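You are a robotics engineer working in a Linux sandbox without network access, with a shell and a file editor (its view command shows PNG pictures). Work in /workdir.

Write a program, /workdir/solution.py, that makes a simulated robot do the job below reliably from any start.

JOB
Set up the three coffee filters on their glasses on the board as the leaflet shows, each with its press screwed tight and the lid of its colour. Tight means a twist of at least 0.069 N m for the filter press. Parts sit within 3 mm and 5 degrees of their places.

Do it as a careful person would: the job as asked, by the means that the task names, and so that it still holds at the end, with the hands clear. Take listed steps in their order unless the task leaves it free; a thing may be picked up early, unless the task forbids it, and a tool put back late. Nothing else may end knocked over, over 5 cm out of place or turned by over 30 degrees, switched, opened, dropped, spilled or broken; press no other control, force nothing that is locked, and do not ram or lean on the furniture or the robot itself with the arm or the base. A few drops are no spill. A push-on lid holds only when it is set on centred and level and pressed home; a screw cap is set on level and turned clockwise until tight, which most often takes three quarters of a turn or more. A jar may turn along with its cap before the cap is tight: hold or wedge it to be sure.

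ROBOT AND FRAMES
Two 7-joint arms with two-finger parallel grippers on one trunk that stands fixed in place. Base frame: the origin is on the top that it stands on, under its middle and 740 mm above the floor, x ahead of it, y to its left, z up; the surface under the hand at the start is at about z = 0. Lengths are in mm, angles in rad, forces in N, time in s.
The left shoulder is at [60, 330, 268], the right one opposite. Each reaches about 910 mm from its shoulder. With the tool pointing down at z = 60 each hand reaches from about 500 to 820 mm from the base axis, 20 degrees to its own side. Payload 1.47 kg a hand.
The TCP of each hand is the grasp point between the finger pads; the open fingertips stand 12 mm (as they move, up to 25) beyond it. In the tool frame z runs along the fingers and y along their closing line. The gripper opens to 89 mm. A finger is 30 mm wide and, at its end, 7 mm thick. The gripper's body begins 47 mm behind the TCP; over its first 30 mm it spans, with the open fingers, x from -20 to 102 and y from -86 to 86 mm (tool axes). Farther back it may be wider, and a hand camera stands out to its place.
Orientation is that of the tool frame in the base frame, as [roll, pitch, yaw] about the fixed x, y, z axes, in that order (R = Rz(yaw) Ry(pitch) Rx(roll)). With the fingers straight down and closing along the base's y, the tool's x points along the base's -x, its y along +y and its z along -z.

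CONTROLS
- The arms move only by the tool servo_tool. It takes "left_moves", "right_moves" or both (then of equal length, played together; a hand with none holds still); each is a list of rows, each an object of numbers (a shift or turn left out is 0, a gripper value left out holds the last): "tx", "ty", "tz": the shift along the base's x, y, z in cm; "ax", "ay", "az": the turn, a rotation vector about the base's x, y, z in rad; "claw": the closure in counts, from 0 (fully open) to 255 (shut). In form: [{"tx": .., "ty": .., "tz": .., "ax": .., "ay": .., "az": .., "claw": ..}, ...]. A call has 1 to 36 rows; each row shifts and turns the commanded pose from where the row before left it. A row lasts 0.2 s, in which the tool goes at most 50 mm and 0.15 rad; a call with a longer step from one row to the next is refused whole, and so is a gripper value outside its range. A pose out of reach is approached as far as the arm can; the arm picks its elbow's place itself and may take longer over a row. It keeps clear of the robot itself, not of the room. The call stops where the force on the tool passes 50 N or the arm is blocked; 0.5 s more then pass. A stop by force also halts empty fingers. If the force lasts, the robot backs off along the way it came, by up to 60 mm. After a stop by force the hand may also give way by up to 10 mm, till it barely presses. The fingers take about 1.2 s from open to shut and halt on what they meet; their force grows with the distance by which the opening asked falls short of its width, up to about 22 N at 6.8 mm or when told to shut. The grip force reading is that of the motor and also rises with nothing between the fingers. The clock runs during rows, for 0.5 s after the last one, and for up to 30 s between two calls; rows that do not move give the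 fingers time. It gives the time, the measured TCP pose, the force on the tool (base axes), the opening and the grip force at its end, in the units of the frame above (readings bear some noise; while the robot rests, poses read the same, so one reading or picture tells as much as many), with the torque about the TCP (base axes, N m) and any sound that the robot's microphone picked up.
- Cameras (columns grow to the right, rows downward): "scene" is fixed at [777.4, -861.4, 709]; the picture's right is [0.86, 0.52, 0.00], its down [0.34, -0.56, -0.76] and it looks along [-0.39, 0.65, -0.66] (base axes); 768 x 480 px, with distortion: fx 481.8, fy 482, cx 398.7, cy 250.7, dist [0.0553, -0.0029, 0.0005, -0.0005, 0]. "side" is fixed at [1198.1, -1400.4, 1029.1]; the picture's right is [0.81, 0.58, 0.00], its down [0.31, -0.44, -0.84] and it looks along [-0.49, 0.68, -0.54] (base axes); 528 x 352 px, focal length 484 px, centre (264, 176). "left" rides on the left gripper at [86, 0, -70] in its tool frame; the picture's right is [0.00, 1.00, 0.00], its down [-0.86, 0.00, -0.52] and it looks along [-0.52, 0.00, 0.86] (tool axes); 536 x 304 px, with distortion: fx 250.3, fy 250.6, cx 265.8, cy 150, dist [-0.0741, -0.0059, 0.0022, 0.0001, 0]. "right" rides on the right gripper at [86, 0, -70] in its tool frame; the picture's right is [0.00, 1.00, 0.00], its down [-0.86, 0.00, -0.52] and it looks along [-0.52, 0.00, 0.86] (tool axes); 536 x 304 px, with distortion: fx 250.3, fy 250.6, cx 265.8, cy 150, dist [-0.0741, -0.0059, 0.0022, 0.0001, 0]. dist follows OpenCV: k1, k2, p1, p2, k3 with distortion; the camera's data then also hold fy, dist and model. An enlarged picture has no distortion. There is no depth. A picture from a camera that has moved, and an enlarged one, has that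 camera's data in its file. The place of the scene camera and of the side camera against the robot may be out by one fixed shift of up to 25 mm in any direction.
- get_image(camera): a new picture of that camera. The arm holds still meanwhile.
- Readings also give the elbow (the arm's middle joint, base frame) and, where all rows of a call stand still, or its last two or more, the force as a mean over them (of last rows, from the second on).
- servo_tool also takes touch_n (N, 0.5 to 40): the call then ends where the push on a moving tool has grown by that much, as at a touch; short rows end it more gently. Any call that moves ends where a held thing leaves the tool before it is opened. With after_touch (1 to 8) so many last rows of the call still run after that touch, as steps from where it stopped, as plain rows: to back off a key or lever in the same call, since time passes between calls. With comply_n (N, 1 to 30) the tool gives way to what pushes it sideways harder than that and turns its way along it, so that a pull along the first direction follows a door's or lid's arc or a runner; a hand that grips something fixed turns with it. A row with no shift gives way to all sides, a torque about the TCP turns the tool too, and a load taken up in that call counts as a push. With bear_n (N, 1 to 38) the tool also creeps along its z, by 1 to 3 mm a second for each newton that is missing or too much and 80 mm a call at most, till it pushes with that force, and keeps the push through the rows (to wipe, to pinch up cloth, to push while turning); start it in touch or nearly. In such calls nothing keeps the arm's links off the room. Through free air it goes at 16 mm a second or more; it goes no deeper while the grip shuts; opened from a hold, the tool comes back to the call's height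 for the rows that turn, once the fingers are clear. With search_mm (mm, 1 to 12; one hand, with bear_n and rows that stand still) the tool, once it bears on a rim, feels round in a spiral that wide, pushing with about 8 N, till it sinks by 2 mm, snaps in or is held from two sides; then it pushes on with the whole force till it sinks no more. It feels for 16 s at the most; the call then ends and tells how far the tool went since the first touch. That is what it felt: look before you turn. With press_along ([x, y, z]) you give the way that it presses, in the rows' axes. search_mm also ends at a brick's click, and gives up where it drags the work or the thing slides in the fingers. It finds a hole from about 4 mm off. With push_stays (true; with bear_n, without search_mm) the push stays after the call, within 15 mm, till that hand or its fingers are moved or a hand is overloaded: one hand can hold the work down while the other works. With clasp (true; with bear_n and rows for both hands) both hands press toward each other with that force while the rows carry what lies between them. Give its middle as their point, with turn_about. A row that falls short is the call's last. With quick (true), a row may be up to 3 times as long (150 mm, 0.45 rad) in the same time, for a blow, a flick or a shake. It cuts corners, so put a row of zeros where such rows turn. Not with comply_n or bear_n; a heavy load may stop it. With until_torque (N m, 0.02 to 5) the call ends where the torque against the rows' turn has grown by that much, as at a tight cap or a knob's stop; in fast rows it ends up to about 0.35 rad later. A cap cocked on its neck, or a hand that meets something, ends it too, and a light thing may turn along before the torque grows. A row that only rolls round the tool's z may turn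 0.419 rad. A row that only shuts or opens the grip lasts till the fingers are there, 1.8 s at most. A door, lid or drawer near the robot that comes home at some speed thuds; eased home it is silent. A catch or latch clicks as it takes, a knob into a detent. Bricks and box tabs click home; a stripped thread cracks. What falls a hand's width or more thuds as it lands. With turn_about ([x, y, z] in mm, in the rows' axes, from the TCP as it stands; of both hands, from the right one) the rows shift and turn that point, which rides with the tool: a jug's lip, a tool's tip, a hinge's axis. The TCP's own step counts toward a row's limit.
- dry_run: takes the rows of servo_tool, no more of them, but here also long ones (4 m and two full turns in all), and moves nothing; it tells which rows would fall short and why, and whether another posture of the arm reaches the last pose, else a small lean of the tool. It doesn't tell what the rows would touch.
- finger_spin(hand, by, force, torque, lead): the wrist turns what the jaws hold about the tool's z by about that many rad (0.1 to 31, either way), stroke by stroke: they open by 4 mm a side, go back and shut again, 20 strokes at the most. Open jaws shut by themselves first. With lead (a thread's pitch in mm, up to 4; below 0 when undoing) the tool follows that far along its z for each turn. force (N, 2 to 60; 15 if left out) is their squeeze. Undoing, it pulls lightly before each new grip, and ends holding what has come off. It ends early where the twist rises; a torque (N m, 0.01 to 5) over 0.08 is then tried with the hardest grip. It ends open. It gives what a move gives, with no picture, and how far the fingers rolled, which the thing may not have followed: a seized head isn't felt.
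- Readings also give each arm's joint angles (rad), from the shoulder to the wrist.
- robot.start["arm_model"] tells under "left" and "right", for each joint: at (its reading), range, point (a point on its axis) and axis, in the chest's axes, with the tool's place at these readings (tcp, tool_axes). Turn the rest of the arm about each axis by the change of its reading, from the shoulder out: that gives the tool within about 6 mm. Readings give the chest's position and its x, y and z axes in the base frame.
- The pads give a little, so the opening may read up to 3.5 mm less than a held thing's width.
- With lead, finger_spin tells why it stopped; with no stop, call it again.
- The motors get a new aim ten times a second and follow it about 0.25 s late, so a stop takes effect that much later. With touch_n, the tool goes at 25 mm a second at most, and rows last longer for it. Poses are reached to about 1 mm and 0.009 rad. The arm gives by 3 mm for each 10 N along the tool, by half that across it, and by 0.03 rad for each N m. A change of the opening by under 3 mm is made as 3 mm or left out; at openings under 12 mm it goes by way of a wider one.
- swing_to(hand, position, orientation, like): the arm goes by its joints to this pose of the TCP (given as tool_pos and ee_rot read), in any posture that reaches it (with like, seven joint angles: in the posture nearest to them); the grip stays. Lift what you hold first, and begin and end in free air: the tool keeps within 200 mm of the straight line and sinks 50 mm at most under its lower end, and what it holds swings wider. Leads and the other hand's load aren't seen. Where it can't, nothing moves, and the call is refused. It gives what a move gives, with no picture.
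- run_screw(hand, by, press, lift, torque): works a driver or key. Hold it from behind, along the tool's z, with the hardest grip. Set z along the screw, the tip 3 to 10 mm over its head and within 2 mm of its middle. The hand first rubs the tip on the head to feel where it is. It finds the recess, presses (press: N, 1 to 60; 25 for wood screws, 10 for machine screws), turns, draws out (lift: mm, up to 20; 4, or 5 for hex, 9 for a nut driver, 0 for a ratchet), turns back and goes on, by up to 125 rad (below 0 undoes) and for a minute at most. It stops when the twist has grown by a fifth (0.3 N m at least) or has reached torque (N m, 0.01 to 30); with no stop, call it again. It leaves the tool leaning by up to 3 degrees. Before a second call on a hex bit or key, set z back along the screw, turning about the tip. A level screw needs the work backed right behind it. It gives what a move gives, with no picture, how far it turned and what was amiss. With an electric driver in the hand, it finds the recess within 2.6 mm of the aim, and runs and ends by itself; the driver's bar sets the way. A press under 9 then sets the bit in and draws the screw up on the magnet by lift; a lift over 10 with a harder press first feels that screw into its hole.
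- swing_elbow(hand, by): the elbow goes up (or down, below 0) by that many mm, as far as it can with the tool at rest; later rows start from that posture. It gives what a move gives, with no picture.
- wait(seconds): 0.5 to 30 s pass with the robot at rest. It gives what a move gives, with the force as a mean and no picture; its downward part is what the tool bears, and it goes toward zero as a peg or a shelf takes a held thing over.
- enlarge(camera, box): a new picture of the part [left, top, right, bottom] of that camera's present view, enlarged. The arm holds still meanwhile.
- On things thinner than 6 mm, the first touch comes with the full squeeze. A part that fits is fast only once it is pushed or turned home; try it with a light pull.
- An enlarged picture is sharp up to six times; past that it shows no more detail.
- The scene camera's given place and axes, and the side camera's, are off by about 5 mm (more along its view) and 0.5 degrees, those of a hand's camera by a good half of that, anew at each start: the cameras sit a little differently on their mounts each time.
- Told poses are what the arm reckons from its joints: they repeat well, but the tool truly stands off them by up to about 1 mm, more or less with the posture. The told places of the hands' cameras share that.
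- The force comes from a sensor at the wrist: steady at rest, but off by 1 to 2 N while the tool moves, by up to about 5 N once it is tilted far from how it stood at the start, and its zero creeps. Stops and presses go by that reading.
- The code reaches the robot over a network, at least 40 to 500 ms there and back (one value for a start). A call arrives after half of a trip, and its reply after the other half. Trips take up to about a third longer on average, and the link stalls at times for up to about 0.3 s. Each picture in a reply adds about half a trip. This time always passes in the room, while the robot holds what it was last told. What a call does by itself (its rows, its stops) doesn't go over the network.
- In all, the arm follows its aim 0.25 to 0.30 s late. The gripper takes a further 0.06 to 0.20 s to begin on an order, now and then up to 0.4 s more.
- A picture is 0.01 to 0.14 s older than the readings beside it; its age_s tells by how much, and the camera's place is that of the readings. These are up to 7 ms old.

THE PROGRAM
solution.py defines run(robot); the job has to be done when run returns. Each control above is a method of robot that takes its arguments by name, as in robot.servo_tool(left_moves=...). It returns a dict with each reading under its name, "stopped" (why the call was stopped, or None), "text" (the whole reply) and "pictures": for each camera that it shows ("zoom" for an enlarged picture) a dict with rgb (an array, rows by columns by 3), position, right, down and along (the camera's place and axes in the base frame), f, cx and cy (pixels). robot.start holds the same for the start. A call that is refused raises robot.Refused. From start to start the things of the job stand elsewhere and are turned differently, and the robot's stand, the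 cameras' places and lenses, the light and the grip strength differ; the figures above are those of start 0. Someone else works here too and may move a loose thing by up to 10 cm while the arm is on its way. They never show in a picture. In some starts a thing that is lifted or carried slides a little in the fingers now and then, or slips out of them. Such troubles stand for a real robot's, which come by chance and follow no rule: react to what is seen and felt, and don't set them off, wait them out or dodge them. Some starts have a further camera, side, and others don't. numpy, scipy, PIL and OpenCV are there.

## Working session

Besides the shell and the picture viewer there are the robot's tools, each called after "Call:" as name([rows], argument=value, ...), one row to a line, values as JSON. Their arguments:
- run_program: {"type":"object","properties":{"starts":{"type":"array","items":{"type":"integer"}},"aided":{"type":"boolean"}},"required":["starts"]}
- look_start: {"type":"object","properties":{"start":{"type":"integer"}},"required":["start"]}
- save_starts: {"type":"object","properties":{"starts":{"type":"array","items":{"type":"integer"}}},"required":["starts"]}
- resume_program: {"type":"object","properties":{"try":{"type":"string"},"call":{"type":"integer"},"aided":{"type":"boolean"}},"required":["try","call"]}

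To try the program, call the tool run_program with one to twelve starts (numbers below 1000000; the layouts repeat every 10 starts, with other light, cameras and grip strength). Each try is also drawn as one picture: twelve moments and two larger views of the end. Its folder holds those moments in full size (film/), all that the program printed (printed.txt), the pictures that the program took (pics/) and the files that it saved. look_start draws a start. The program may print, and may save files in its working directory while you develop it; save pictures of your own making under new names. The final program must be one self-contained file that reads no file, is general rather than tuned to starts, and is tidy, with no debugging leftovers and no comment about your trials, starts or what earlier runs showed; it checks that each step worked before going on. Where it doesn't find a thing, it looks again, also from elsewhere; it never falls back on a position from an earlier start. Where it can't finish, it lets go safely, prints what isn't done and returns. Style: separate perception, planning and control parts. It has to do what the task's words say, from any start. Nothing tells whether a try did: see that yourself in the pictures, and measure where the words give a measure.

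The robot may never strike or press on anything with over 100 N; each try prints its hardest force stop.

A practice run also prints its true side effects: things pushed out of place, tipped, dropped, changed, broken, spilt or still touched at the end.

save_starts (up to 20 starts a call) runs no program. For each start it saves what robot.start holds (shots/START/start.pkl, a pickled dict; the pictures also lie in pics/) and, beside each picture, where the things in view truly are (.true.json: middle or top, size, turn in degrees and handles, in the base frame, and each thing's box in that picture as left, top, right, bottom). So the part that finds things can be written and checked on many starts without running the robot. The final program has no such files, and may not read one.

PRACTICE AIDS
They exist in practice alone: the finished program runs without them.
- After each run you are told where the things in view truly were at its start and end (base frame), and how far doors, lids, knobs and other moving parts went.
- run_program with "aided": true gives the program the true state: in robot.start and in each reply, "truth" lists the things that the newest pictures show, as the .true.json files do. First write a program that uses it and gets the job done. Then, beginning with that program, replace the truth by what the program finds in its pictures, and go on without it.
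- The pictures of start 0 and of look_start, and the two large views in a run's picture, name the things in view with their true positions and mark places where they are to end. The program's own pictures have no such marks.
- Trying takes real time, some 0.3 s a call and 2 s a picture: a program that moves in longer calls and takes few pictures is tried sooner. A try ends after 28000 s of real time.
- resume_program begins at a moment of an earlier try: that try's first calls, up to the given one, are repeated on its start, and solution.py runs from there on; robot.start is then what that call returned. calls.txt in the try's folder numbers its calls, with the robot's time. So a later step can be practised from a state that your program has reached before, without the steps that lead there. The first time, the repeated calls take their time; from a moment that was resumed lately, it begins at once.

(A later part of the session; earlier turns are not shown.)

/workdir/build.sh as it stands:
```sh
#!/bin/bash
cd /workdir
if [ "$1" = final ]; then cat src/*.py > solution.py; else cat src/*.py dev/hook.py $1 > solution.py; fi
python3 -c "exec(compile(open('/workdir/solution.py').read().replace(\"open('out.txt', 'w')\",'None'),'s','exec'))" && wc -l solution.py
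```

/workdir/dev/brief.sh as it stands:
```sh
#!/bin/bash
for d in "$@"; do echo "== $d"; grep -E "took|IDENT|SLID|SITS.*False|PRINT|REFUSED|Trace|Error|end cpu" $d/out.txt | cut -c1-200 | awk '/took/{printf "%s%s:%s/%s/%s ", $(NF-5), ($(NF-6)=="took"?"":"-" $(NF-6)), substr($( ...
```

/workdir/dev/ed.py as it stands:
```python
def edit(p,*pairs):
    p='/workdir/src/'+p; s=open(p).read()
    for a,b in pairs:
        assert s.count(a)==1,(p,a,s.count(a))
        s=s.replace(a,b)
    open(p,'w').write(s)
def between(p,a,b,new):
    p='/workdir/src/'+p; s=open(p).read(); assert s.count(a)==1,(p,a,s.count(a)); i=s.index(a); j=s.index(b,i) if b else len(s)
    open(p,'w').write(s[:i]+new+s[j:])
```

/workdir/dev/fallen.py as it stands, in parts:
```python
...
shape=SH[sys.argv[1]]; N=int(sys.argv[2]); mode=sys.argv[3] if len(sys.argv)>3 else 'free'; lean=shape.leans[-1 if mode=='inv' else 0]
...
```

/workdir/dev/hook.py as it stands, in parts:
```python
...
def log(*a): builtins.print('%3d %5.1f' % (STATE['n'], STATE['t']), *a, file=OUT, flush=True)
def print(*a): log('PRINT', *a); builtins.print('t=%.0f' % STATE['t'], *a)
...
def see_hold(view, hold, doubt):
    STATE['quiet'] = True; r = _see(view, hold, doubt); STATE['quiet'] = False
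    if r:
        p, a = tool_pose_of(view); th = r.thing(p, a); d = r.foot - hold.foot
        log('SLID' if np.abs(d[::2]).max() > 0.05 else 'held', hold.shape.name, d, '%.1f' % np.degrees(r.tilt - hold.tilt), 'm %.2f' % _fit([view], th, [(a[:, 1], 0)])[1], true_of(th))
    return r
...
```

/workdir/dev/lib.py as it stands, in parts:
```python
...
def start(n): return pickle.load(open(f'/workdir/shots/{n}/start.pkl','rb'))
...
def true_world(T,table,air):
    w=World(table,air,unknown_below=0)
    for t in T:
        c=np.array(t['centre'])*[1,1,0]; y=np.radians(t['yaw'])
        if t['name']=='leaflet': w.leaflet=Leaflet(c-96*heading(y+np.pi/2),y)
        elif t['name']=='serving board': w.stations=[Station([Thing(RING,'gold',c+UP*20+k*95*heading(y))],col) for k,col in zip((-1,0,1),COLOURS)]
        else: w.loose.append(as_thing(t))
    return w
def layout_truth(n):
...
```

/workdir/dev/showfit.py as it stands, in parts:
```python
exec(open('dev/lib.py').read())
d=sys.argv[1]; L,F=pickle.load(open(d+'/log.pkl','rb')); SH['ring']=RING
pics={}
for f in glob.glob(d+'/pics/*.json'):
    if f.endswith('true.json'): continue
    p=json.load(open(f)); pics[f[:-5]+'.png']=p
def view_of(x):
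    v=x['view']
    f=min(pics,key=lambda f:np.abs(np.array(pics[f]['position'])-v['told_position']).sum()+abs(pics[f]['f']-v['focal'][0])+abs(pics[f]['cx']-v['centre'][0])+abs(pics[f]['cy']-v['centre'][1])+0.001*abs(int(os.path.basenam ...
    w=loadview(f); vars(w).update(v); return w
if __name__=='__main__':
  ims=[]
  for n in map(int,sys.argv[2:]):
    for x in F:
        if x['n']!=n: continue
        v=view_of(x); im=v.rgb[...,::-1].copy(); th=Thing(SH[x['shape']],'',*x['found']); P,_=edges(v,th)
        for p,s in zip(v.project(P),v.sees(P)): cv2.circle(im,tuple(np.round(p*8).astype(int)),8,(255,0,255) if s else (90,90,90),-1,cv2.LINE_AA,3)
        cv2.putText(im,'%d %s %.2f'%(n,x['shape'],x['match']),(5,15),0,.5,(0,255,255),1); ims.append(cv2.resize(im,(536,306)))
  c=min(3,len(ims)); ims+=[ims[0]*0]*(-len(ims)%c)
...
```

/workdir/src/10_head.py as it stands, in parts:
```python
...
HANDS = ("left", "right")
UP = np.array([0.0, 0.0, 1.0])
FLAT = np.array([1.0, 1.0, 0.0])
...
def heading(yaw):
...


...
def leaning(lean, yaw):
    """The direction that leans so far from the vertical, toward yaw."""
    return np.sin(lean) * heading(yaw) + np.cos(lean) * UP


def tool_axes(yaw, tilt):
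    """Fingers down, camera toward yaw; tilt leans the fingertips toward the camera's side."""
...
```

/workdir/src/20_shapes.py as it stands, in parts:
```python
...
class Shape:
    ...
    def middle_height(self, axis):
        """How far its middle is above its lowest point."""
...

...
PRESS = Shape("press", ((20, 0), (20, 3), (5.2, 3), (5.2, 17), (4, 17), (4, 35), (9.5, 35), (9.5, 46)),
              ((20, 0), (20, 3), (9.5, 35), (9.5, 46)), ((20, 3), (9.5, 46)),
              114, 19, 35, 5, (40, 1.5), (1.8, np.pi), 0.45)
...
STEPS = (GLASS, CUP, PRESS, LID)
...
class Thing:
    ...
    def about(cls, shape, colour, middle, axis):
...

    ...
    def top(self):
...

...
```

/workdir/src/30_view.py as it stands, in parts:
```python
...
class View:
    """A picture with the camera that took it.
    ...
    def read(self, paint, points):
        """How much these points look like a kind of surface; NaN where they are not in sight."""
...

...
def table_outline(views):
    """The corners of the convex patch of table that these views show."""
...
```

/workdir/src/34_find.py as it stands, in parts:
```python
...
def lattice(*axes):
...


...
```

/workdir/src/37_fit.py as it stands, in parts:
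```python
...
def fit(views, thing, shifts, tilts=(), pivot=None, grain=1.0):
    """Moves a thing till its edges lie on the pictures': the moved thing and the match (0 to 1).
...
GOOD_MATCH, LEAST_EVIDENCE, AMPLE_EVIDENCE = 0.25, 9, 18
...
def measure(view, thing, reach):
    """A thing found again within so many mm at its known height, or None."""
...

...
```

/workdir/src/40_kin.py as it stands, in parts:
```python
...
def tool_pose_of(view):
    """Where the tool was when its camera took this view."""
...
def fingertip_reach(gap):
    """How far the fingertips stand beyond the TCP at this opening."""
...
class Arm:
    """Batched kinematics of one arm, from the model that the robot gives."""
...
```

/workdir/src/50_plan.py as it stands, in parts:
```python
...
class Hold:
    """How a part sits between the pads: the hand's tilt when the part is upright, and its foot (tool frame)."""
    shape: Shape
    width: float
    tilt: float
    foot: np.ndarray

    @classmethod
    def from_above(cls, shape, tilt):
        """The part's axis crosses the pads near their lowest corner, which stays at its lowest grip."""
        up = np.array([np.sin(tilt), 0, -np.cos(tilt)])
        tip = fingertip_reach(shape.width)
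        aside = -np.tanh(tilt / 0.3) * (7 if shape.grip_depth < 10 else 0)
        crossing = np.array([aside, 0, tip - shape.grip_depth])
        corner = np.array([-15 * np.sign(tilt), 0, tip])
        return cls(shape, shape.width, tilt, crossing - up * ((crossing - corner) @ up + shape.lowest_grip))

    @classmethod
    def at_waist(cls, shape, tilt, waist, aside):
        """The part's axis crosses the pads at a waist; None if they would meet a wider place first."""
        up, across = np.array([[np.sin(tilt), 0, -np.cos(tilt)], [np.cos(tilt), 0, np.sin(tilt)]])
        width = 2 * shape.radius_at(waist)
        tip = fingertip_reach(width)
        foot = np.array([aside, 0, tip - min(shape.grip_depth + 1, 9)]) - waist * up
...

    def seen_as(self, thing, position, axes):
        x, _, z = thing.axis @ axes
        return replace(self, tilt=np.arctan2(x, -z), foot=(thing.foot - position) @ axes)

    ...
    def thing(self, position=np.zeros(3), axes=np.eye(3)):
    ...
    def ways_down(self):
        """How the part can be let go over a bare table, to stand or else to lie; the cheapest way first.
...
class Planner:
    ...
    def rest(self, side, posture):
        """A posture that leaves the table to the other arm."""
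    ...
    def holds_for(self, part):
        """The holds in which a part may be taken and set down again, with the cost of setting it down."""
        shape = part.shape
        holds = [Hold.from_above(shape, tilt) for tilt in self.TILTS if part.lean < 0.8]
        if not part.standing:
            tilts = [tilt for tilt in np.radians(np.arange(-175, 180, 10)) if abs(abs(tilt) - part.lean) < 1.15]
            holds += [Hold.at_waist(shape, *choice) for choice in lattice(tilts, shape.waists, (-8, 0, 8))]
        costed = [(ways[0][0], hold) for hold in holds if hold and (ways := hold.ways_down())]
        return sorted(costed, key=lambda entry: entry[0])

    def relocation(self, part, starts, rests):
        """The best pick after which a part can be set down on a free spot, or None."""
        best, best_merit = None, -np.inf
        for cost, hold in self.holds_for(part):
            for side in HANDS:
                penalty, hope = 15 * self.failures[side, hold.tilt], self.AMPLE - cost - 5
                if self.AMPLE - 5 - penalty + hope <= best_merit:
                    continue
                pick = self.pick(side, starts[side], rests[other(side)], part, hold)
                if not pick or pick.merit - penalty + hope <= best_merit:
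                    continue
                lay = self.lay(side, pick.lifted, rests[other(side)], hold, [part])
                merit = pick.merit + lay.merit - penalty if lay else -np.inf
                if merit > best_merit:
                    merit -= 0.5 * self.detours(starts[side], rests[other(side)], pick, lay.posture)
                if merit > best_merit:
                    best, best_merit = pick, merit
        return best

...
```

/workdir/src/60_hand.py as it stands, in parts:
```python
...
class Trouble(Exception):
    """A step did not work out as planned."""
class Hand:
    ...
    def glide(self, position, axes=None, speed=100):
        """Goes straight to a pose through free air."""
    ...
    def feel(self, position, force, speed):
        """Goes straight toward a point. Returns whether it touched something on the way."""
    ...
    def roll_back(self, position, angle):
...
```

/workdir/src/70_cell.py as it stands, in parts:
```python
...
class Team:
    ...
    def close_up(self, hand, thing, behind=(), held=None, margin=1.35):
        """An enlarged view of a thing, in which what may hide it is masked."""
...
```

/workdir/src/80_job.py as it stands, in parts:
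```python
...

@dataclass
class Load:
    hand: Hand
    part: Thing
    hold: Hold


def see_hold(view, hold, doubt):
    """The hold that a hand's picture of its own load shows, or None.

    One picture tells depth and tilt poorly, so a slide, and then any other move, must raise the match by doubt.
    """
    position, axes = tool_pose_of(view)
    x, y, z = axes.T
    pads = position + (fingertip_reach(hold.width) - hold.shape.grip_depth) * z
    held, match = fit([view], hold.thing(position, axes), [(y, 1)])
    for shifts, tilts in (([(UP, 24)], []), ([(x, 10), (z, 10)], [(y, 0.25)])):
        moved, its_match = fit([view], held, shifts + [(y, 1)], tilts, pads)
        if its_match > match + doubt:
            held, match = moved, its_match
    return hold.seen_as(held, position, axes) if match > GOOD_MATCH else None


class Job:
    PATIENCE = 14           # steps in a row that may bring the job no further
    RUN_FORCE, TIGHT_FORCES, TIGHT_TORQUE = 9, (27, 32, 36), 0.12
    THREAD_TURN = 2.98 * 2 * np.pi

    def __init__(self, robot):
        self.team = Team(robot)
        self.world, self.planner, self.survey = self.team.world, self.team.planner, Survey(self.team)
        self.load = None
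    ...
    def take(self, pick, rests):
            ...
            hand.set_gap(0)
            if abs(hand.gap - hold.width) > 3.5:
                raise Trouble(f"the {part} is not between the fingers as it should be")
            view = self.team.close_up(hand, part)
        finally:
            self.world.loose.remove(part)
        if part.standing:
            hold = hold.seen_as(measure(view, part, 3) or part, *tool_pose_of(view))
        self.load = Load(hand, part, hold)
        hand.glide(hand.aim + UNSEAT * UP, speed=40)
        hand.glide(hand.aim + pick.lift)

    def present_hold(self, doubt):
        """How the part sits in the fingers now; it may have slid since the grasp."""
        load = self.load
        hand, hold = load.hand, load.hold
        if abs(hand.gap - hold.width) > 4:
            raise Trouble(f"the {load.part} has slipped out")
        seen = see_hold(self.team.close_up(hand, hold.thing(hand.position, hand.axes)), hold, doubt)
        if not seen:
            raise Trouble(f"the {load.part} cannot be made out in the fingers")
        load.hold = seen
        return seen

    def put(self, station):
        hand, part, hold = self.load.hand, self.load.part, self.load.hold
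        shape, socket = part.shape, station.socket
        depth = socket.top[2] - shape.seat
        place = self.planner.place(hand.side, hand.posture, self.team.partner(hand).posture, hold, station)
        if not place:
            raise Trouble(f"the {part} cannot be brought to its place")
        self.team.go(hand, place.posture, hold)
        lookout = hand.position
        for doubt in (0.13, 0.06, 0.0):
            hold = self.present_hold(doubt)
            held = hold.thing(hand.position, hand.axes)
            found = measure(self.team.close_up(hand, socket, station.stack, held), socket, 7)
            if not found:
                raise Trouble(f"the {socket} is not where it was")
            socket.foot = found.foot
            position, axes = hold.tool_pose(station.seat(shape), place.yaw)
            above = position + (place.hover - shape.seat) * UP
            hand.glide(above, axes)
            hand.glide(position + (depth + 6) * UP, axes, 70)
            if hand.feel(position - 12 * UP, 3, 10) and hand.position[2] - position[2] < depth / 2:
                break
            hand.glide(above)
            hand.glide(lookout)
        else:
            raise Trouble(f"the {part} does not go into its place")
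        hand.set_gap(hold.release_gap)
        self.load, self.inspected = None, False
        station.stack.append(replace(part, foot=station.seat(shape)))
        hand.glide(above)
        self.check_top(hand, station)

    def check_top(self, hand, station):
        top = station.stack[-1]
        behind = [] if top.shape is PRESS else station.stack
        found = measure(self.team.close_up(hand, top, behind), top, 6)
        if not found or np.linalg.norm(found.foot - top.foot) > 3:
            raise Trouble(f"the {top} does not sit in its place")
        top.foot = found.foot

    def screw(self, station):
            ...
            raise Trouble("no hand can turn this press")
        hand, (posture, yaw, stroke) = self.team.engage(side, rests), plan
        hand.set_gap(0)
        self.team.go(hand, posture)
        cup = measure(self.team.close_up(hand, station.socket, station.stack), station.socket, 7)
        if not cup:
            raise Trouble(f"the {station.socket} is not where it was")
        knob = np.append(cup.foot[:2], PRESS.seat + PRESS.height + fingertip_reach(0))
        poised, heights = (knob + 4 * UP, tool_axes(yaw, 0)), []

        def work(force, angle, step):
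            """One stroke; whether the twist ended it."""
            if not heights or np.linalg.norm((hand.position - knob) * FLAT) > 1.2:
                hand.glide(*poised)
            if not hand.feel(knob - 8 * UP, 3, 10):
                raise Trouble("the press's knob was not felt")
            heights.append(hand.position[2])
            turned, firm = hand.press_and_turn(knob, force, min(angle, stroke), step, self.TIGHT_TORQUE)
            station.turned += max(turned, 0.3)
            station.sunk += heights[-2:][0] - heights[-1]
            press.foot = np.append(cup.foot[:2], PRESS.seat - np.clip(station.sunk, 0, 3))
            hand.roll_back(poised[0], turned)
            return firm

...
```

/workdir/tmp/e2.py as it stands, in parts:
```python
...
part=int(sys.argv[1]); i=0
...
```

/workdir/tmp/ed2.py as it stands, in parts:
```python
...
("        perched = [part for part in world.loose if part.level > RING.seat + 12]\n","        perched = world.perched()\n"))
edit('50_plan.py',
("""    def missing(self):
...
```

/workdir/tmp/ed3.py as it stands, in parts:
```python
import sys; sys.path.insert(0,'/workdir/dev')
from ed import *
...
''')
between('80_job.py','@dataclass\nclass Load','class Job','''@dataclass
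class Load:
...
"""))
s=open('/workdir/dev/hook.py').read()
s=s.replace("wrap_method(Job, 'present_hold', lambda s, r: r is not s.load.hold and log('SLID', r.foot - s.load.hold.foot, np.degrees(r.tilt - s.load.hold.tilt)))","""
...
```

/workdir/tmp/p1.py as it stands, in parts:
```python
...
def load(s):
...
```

View /workdir/runs/035_start33/film.png

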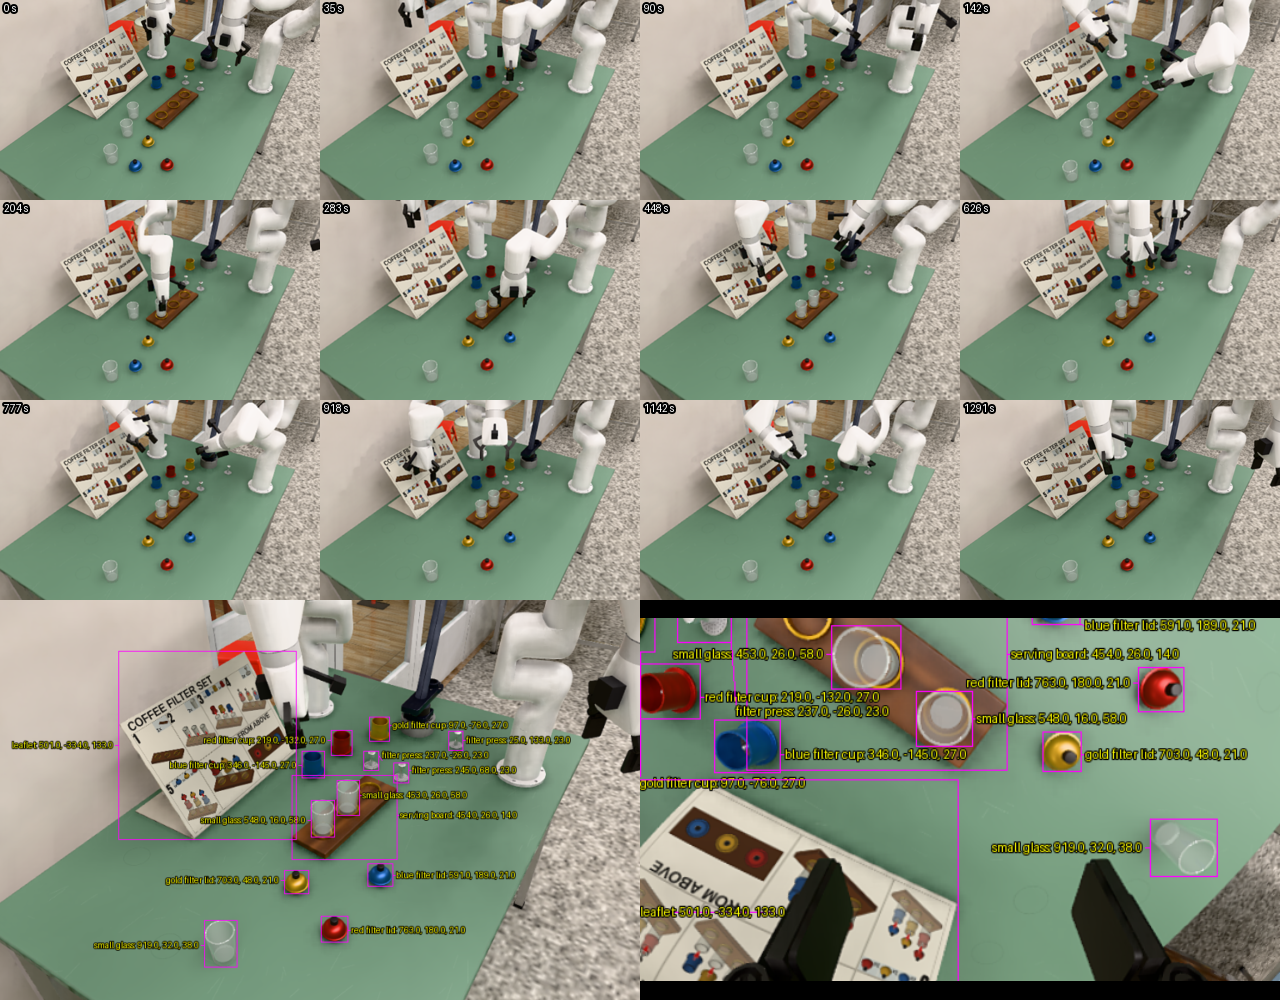

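```bash
cd /workdir && grep -E "^(29[5-9]|30[0-2]) " runs/035_start34/out.txt | cut -c1-150; grep -E "^(21[6-9]|22[0-9]|23[0-3]) " runs/035_start31/out.txt | cut -c1-150; python3 dev/showfit.py runs/035_start31 219 221 226 >/dev/null; cp tmp/fit.png tmp/a.png;  python3 dev/showfit.py runs/035_start34 302; python3 -c "
import cv2,numpy as np
a=cv2.imread('tmp/a.png'); b=cv2.imread('tmp/fit.png'); cv2.imwrite('tmp/fit.png',np.hstack([a[:306,-1072:],b[:306,:536]]))"
```

```text
295 426.1 held press [ 0. -0.  0.] -0.0 m 0.48 err [0.5 0.2 0.7] tilt 0
296 426.1 fit  red cup moved [1.7 0.2 0. ] tilt 0.0 match 0.66 err [ 0.9 -0.3  0. ] tilt 0
297 428.1    l servo  [475.6  49.4 233.3] F [-0.4  0.8  0.4] Tz 0.00 gap 18.7  
298 429.1    l servo  [476.1  49.  208.2] F [-0.3  0.9  0.2] Tz 0.00 gap 18.7  
299 433.7    l servo {'touch_n': 3} [476.4  48.5 173.7] F [-0.4  0.8  1.3] Tz 0.00 gap 18.7 stopped in row 20 (left hand): the force on the tool chang
300 435.0    l servo  [476.4  48.6 173.6] F [-0.5  0.5  0.6] Tz 0.00 gap 32.9  
301 436.4    l servo  [475.9  49.1 234.1] F [-0.3  1.   0.1] Tz -0.01 gap 32.9  
302 436.4 fit  press moved [ 1.1 -5.1  0. ] tilt 0.0 match 0.34 err [ 1.  -5.5  0. ] tilt 0
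302 436.4 PRINT Setback: the press does not sit in its place
302 436.4 >> let_go cpu 82
302 436.4 >> review_stations cpu 82
216 351.2    r servo {'touch_n': 5} [ -30.3 -129.2   51.6] F [-0.4  1.6 -1.9] Tz -0.20 gap 66.4  
217 351.2 fit  gold cup moved [0.  0.4 0. ] tilt 0.0 match 0.65 err [-1.3  0.2  0. ] tilt 0
218 353.5    r servo  [ -30.4 -129.    51.6] F [-0.4  1.5 -1.5] Tz -0.19 gap 48.0  
219 353.5 fit  gold cup moved [ 0.1 -0.1  0. ] tilt 0.0 match 0.60 err [-1.2  0.2  0. ] tilt 0
220 354.8    r servo  [ -30.  -129.2   63.2] F [-0.4  1.5 -2.4] Tz -0.19 gap 48.0  
221 356.3    r servo  [ -67.9 -156.8  115.4] F [-0.1  1.3 -2.2] Tz -0.17 gap 48.0  
221 356.3 took gold cup right tilt 42 merit 14
221 356.3 >> put cpu 86
222 359.1    r swing  [ 226.1 -248.3   87.3] F [-1.4  0.9 -4.6] Tz -0.08 gap 48.0  
223 361.2    r swing  [ 330.7 -157.9  143.6] F [-1.3  0.6 -3.7] Tz 0.00 gap 48.0  
224 363.3    r swing  [285.   69.7 222.7] F [-0.7  1.  -2.2] Tz -0.14 gap 47.6  
226 364.5 SLID cup [-10.3   0.3   4.9] 1.4 m 0.68 err [ -3.7   0.6 -11.8] tilt 1
227 364.5 fit  glass moved [-0.5 -0.6  0. ] tilt 0.0 match 0.54 err [-1.  -0.6 -0.5] tilt 0
228 367.9    r servo  [393.6  45.9 232.5] F [-0.7  1.2 -2.3] Tz -0.15 gap 47.6  
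229 369.8    r servo  [394.   46.4 162.4] F [-0.7  1.2 -2. ] Tz -0.14 gap 47.6  
230 373.1    r servo {'touch_n': 3} [393.8  47.  141. ] F [-0.9  1.  -1.4] Tz -0.13 gap 47.6 stopped in row 12 (right hand): the force on the tool cha
231 374.4    r servo  [393.8  46.9 141. ] F [-0.7  1.  -1.9] Tz -0.12 gap 62.0  
232 376.1    r servo  [393.7  46.3 233.3] F [-0.5  1.3 -2. ] Tz -0.15 gap 62.0  
233 376.1 fit  gold cup moved [-0.5 -0.2  0. ] tilt 0.0 match 0.64 err [-1.5  0.2  0. ] tilt 0
233 376.1 >> transfer cpu 88
233 376.1 >> take cpu 88
```

View /workdir/tmp/fit.png

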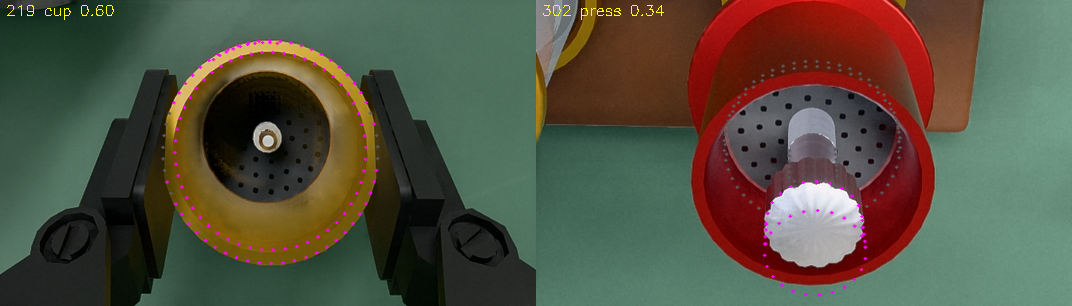

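```bash
cd /workdir && cat > tmp/ed4.py <<'EOF'
import sys; sys.path.insert(0,'/workdir/dev')
from ed import *
between('80_job.py','@dataclass\nclass Load','class Job','''@dataclass
class Load:
    """A part in a hand. looks is the hold as the hand's picture suggests it, which is a little biased."""
    hand: Hand
    part: Thing
    hold: Hold
    looks: Hold


def see_hold(view, hold, doubt):
    """The hold that a hand's picture of its own load suggests, or None.

    One picture tells depth and tilt poorly, so each wider search must raise the match by doubt to be believed.
    """
    position, axes = tool_pose_of(view)
    x, y, z = axes.T
    pads = position + (fingertip_reach(hold.width) - hold.shape.grip_depth) * z
    held, best = fit([view], hold.thing(position, axes), [(y, 1)])
    for shifts, tilts, margin in (([(x, 2), (z, 2)], [(y, 0.05)], doubt), ([(UP, 24)], [], 0.1),
                                  ([(x, 10), (z, 10)], [(y, 0.25)], 0.1)):
        moved, match = fit([view], held, shifts + [(y, 1)], tilts, pads)
        if match > best + margin:
            held = moved
        best = max(best, match)
    return hold.seen_as(held, position, axes) if best > GOOD_MATCH else None


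''')
edit('80_job.py',
("        self.load = Load(hand, part, hold)\n","        self.load = Load(hand, part, hold, see_hold(view, hold, 0) or hold)\n"),
("""        seen = see_hold(self.team.close_up(hand, hold.thing(hand.position, hand.axes)), hold, doubt)
        if not seen:
            raise Trouble(f"the {load.part} cannot be made out in the fingers")
        load.hold = seen
        return seen
""","""        looks = see_hold(self.team.close_up(hand, hold.thing(hand.position, hand.axes)), load.looks, doubt)
        if not looks:
            raise Trouble(f"the {load.part} cannot be made out in the fingers")
        load.hold = replace(hold, tilt=hold.tilt + looks.tilt - load.looks.tilt,
                            foot=hold.foot + (looks.foot - load.looks.foot) * [1, 0, 1])
        load.looks = looks
        return load.hold
"""),
("for doubt in (0.13, 0.06, 0.0):","for doubt in (0.12, 0.05, 0.0):"),
("""        hand.glide(above)
        self.check_top(hand, station)
""","""        hand.glide(above)
        if shape is not PRESS:      # a press is checked by touch, as it is screwed
            self.check_top(hand, station)
"""),
("""        behind = [] if top.shape is PRESS else station.stack
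        found = measure(self.team.close_up(hand, top, behind), top, 6)
""","""        found = measure(self.team.close_up(hand, top, station.stack), top, 6)
"""),
("""        poised, heights = (knob + 4 * UP, tool_axes(yaw, 0)), []
""","""        poised, heights = knob + 4 * UP, []
        hand.glide(knob + 20 * UP, tool_axes(yaw, 0))
        if hand.feel(poised, 3, 15):
            raise Trouble("the press stands too high")
"""),
("""            if not heights or np.linalg.norm((hand.position - knob) * FLAT) > 1.2:
                hand.glide(*poised)
""","""            if np.linalg.norm((hand.position - knob) * FLAT) > 1.2:
                hand.glide(poised, tool_axes(yaw, 0))
"""),
("hand.roll_back(poised[0], turned)","hand.roll_back(poised, turned)"))
s=open('/workdir/dev/hook.py').read()
s=s.replace("log('SLID' if np.abs(d[::2]).max() > 0.05 else 'held',","log('SLID' if np.abs(d[::2]).max() > 0.05 and sys._getframe(1).f_code.co_name != 'take' else 'held',")
open('/workdir/dev/hook.py','w').write(s)
EOF
python3 tmp/ed4.py; cat dev/fallen.py | head -30; python3 -c "
import pickle,numpy as np
s=pickle.load(open('shots/3/start.pkl','rb')); print(np.array(s['arm_model']['left']['range']).round(2).tolist())"
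```

```text
exec(open('dev/lib.py').read())
shape=SH[sys.argv[1]]; N=int(sys.argv[2]); mode=sys.argv[3] if len(sys.argv)>3 else 'free'; lean=shape.leans[-1 if mode=='inv' else 0]
rng=np.random.default_rng(1); res=[]
def surface(g):
    z=np.linspace(0.2,g.shape.height-.2,40); around=heading(np.arange(24)*np.pi/12)@frame_along(g.axis).T
    return (g.at(z)[:,None]+g.shape.radius_at(z)[:,None,None]*around).reshape(-1,3)
def scenario(n,it):
    st=start(n); arms={h:Arm(st['arm_model'][h],np.array([0,0,268.])) for h in HANDS}
    table=table_outline([View(p) for p in st['pictures'].values()])
    w=true_world(layout_truth(n),table,np.zeros((1,3))); P=Planner(w,arms)
    for sh in STEPS[:STEPS.index(shape)]:
        w.loose=[p for p in w.loose if p.shape is not sh]
        for s in w.stations: s.stack.append(Thing(sh,'',s.seat(sh)))
    q={h:np.array(st[h+'_joint angles']) for h in HANDS}; rests={h:P.rest(h,q[h]) for h in HANDS}
    c=[p for p in w.loose if p.shape is shape]; g=c[it%len(c)]; f0=g.foot.copy()
    B=w.bodies([g],floor=False)+[upright_cylinder(a.shoulder,64,335) for a in arms.values()]
    while True:
        g.axis=leaning(lean,rng.uniform(-np.pi,np.pi) if lean<3 else 0)
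        m=f0+rng.uniform(0,1)**2*(w.stations[1].ring.foot*FLAT-f0)+rng.normal(0,50,3)*FLAT+shape.middle_height(g.axis)*UP
        g.foot=m-shape.height/2*g.axis; d=distance_to(B,surface(g)).min()
        if d>0 and (mode!='touch' or d<2) and within(table,m,20): break
    return w,P,g,rests,d
if __name__=='__main__':
  for n in range(10):
    for it in range(N):
        w,P,g,rests,d=scenario(n,it)
        t=time.time(); r=P.relocation(g,rests,rests); s=''
        if r:
            L=P.lay(r.side,r.lifted,rests[other(r.side)],r.hold,[g]); ax=r.hold.tool_pose(g.foot,r.yaw,g.axis)[1]; fl=np.degrees(np.arccos((L.axes@r.hold.axis)[2]))
            s='%s t %4.0f w %.0f hand %3.0f roll %3.0f merit %3.0f | lay lean %3.0f hand %3.0f drop %.0f merit %3.0f %s'%(r.side[0],np.degrees(r.hold.tilt),r.hold.width,np.degrees(np.arcsin(ax[2,0])),np.degrees(np.arcsin(ax[2,1])),r.merit,fl,np.degrees(np.arcsin(L.axes[2,0])),r.hold.thing(L.position,L.axes).level,L.merit,L.spot[:2])
[[-3.05, 3.05], [-2.02, 2.06], [-3.05, 3.05], [-0.05, 3.16], [-3.05, 3.05], [-1.66, 3.11], [-3.05, 3.05]]
```

```bash
cd /workdir && cat > tmp/r1.py <<'EOF'
exec(open('dev/lib.py').read())
st=start(3); arms={h:Arm(st['arm_model'][h],np.array([0,0,268.])) for h in HANDS}
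table=table_outline([View(p) for p in st['pictures'].values()]); print(table.round())
w=true_world(layout_truth(3),table,np.zeros((1,3))); P=Planner(w,arms); w.loose=[]
q={h:np.array(st[h+'_joint angles']) for h in HANDS}; rests={h:P.rest(h,q[h]) for h in HANDS}
print(arms['left'].shoulder)
for sh in STEPS:
    o=''
    for d in range(830,920,10):
        g=Thing(sh,'red',arms['left'].shoulder*FLAT+d*heading(-0.25)); w.loose=[g]
        r=P.relocation(g,rests,rests); o+=' %d:%s'%(d,r and '%.0f'%np.degrees(r.hold.tilt) or '-')
    print(sh.name,o,flush=True)
for sh in STEPS:
    o=''
    for d in range(780,920,20):
      k=0
      for b in np.arange(6)*np.pi/3:
        ax=leaning(sh.leans[0],b); g=Thing.about(sh,'red',arms['left'].shoulder*FLAT+d*heading(-0.25)+sh.middle_height(ax)*UP,ax); w.loose=[g]
        k+=P.relocation(g,rests,rests) is not None
      o+=' %d:%d'%(d,k)
    print('lying',sh.name,o,flush=True)
EOF
timeout 570 python3 tmp/r1.py
```

```text
[[1090.  300.    0.]
 [1050.  390.    0.]
 [1030.  430.    0.]
 [ 970.  440.    0.]
 [ 310.  440.    0.]
 [-200.  430.    0.]
 [-210.  420.    0.]
 [-220.  210.    0.]
 [-220. -410.    0.]
 [-190. -420.    0.]
 [  60. -460.    0.]
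 [ 770. -460.    0.]
 [1090. -450.    0.]]
[ 60. 330. 268.]
glass  830:30 840:42 850:42 860:42 870:52 880:52 890:- 900:- 910:-
cup  830:30 840:42 850:42 860:42 870:52 880:62 890:- 900:- 910:-
press  830:30 840:42 850:42 860:42 870:52 880:52 890:62 900:- 910:-
lid  830:30 840:42 850:42 860:42 870:52 880:52 890:- 900:- 910:-
lying glass  780:6 800:6 820:6 840:4 860:2 880:1 900:0
lying cup  780:6 800:6 820:6 840:4 860:4 880:2 900:1
lying press  780:6 800:6 820:5 840:4 860:3 880:2 900:1
lying lid  780:6 800:6 820:6 840:4 860:3 880:1 900:0
```

```bash
cd /workdir && cat > tmp/ed5.py <<'EOF'
import sys; sys.path.insert(0,'/workdir/dev')
from ed import *
edit('50_plan.py',
("""    def seen_as(self""","""    @classmethod
    def at_corner(cls, shape, tilt, short):
        \"\"\"For a part at the end of the arm's reach: the pads' far corner stops short of its axis, in radii.\"\"\"
        up, across = np.array([[np.sin(tilt), 0, -np.cos(tilt)], [np.cos(tilt), 0, np.sin(tilt)]])
        corner = np.array([15, 0, fingertip_reach(shape.width)])
        foot = corner + short * shape.width / 2 * across - (shape.height - 6) * up
        return cls(shape, shape.width * np.sqrt(1 - max(short, 0) ** 2), tilt, foot)

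    def seen_as(self"""),
("""        costed = [(ways[0][0], hold) for hold in holds if hold and (ways := hold.ways_down())]
        return sorted(costed, key=lambda entry: entry[0])
""","""        risks = [(0, hold) for hold in holds if hold]
        if part.standing:
            risks += [(40 + 60 * short, Hold.at_corner(shape, tilt, short))
                      for tilt, short in lattice((0.9, 1.0, 1.1), (-0.3, 0, 0.15, 0.3))]
        costed = [(risk + ways[0][0], risk, hold) for risk, hold in risks if (ways := hold.ways_down())]
        return sorted(costed, key=lambda entry: entry[0])
"""),
("""        for cost, hold in self.holds_for(part):
            for side in HANDS:
                penalty, hope = 15 * self.failures[side, hold.tilt], self.AMPLE - cost - 5
""","""        for cost, risk, hold in self.holds_for(part):
            for side in HANDS:
                penalty, hope = risk + 15 * self.failures[side, hold.tilt], self.AMPLE - 5 - (cost - risk)
"""))
EOF
python3 tmp/ed5.py; sed -i 's/range(830,920,10)/range(880,920,4)/; /^for sh in STEPS:$/{x;s/^/x/;/xx/{x;s/STEPS/()/;b};x}' tmp/r1.py; timeout 570 python3 tmp/r1.py | tail -4; grep -n "" runs/035_start33/calls.txt | sed -n '148,156p' | cut -c1-120; grep -E "^1(4[5-9]|5[0-6]) " runs/035_start33/out.txt | cut -c1-120
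```

```text
glass  880:52 884:62 888:52 892:52 896:57 900:52 904:57 908:57 912:57 916:-
cup  880:62 884:52 888:52 892:57 896:52 900:52 904:52 908:- 912:- 916:-
press  880:52 884:52 888:62 892:52 896:57 900:57 904:- 908:- 912:- 916:-
lid  880:52 884:52 888:62 892:52 896:57 900:57 904:- 908:- 912:- 916:-
148:148 248.2 s swing_to
149:149 249.5 s wait
150:150 251.5 s servo_tool
151:151 254.5 s swing_to
152:152 255.7 s wait
153:153 256.0 s get_image
154:154 257.6 s servo_tool
155:155 257.8 s enlarge
156:156 259.1 s servo_tool
145 242.8    r servo  [453.6  25.4  86. ] F [-0.4  0.   0.1] Tz 0.01 gap 67.3  
146 244.9    r servo  [453.6  25.  188.9] F [-0.1 -0.2  0.1] Tz 0.00 gap 67.3  
147 244.9 fit  glass moved [-0.5  0.5  0. ] tilt 0.0 match 0.54 err [-0.8 -0.  -0.5] tilt 0
147 244.9 >> transfer cpu 44
147 244.9 >> relocate cpu 44
147 244.9 >> take cpu 45
148 248.2    r swing  [ 530.5 -331.8  400.3] F [-0.2 -0.1 -0.4] Tz 0.00 gap 67.3  
150 251.5    l servo  [440.5 605.9 400. ] F [0.5 0.  0.1] Tz 0.00 gap 33.1  
151 254.5    l swing  [800.4  87.9 105.1] F [-0.2  0.   0.4] Tz 0.00 gap 33.1  
153 255.7 chart glass 900,36 0.51/0.8 | blue lid 832,76 0.66/1.0
154 257.6    l servo  [816.   80.3  75.1] F [-0.2 -0.2  0. ] Tz 0.01 gap 33.1  
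155 257.6 fit  blue lid moved [3.4 0.8 0. ] tilt 0.0 match 0.75 err [-1.6 -0.2 -0.5] tilt 0
156 259.1    l servo  [819.4  82.   74.1] F [ 0.  -0.3  0.2] Tz 0.02 gap 33.1  
```

```bash
cd /workdir && python3 - <<'EOF'
import sys; sys.path.insert(0,'/workdir/dev')
from ed import *
edit('50_plan.py',
("""        costed = [(risk + ways[0][0], risk, hold) for risk, hold in risks if (ways := hold.ways_down())]
        return sorted(costed, key=lambda entry: entry[0])
""","""        costed = [(risk, ways[0][0], hold) for risk, hold in risks if (ways := hold.ways_down())]
        return sorted(costed, key=lambda entry: entry[0] + entry[1])
"""),
("for cost, risk, hold in","for risk, cost, hold in"),("self.AMPLE - 5 - (cost - risk)","self.AMPLE - cost - 5"),
("with the cost of setting it down.","with their risk and the cost of setting down."))
EOF
./build.sh
```

```text
2433 solution.py
```

Call:
run_program(starts=[33], aided=true)

```text
start 33: the program ran to its end; ended at 979 s after 618 calls; force stops 0; side effects: none; picture: runs/036_start33/film.png
truly, at the start (base frame, mm): serving board middle [454.0, 26.0, 14.0], turned 174.0 degrees; small glass middle [606.0, -101.0, 38.0], turned 174.0 degrees; red filter cup middle [219.0, -132.0, 27.0], turned -170.0 degrees; red filter lid middle [763.0, 180.0, 21.0], turned 153.0 degrees; small glass middle [712.0, -55.0, 38.0], turned -165.0 degrees; gold filter cup middle [97.0, -76.0, 27.0], turned -175.0 degrees; gold filter lid middle [703.0, 48.0, 21.0], turned 157.0 degrees; small glass middle [857.0, -19.0, 38.0], turned -166.0 degrees; blue filter cup middle [346.0, -145.0, 27.0], turned -180.0 degrees; blue filter lid middle [833.0, 77.0, 21.0], turned -170.0 degrees; filter press middle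 [237.0, -26.0, 23.0], turned 168.0 degrees; filter press middle [245.0, 68.0, 23.0], turned -163.0 degrees; filter press middle [25.0, 133.0, 23.0], turned 173.0 degrees; leaflet middle [501.0, -334.0, 133.0], turned -180.0 degrees
truly, at the end (base frame, mm): serving board middle [454.0, 26.0, 14.0], turned 174.0 degrees; small glass middle [358.0, 35.0, 58.0], turned -166.0 degrees; red filter cup middle [548.0, 16.0, 116.0], turned 81.0 degrees; red filter lid middle [548.0, 15.0, 158.0], turned 70.0 degrees; small glass middle [453.0, 26.0, 58.0], turned -95.0 degrees; gold filter cup middle [454.0, 26.0, 116.0], turned -148.0 degrees; gold filter lid middle [453.0, 26.0, 158.0], turned -107.0 degrees; small glass middle [548.0, 15.0, 58.0], turned -61.0 degrees; blue filter cup middle [358.0, 35.0, 116.0], turned -168.0 degrees; blue filter lid middle [358.0, 35.0, 158.0], turned 58.0 degrees; filter press middle [548.0, 16.0, 134.0], turned 51.0 degrees; filter press middle [454.0, 26.0, 134.0], turned 131.0 degrees; filter press middle [358.0, 35.0, 134.0], turned 6.0 degrees; leaflet middle [501.0, -334.0, 133.0], turned -180.0 degrees
t=265 Setback: the right hand did not arrive: stopped in row 4 (right hand): the held thing left the tool; the commanded pose is now the measured one
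t=367 Setback: things on the table have moved
t=978 The three filters are set up.
```

```bash
cd /workdir && ls && wc -l src/* && cat build.sh && dev/brief.sh runs/036_start33 | head -50
```

```text
build.sh
dev
pics
runs
shots
solution.py
src
src_v1
start0
tmp
    63 src/10_head.py
   130 src/20_shapes.py
   142 src/30_view.py
   197 src/34_find.py
   210 src/37_fit.py
   327 src/40_kin.py
   490 src/50_plan.py
   173 src/60_hand.py
   296 src/70_cell.py
   326 src/80_job.py
  2354 total
#!/bin/bash
cd /workdir
if [ "$1" = final ]; then cat src/*.py > solution.py; else cat src/*.py dev/hook.py $1 > solution.py; fi
python3 -c "exec(compile(open('/workdir/solution.py').read().replace(\"open('out.txt', 'w')\",'None'),'s','exec'))" && wc -l solution.py
== runs/036_start33
glass:r/42/16 glass:r/0/22 glass:r/0/22 cup-red:r/15/18 
154 232.8 SLID cup [ 0.5 -0.1 -3.1] -2.5 m 0.66 err [-0.5 -0.3 -0.5] tilt 2
176 265.4 PRINT Setback: the right hand did not arrive: stopped in row 4 (right hand): the held thing left the tool; the commanded pose is now the measured one
189 282.6 SITS gold cup False [ 4.8  4.9 -4.8] lean 22.2 m 0.22 ev -58 err [-95.6  11.1   0. ] tilt 0
199 311.1 IDENT ['gold cup', 'gold lid'] [104. -76.  27.] 0 -> gold cup lean 0 brg 0 at [100.1 -78.3  27. ] m 0.77 ev 85 err [-0.9  0.7  0. ] tilt 0
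cup-gold:l/0/21 
235 366.9 PRINT Setback: things on the table have moved
261 411.5 IDENT ['blue cup', 'blue lid'] [ 444. -156.   27.] 0 -> blue cup lean 0 brg 0 at [ 442.6 -159.1   27. ] m 0.72 ev 80 err [-1.4 -0.1  0. ] tilt 0
267 420.1 IDENT ['pale glass', 'pale press'] [ 64. 136.  23.] 0 -> None
cup-blue:r/0/21 press:r/0/21 press:r/0/21 
399 631.4 SLID press [-1.5 -0.1  1.3] 0.2 m 0.57 err [ 0.1 -1.1 -2.4] tilt 0
press:r/15/18 lid-red:l/15/20 lid-gold:l/0/21 lid-blue:l/30/18 
618 978.4 PRINT The three filters are set up.
618 978.4 end cpu 93
```

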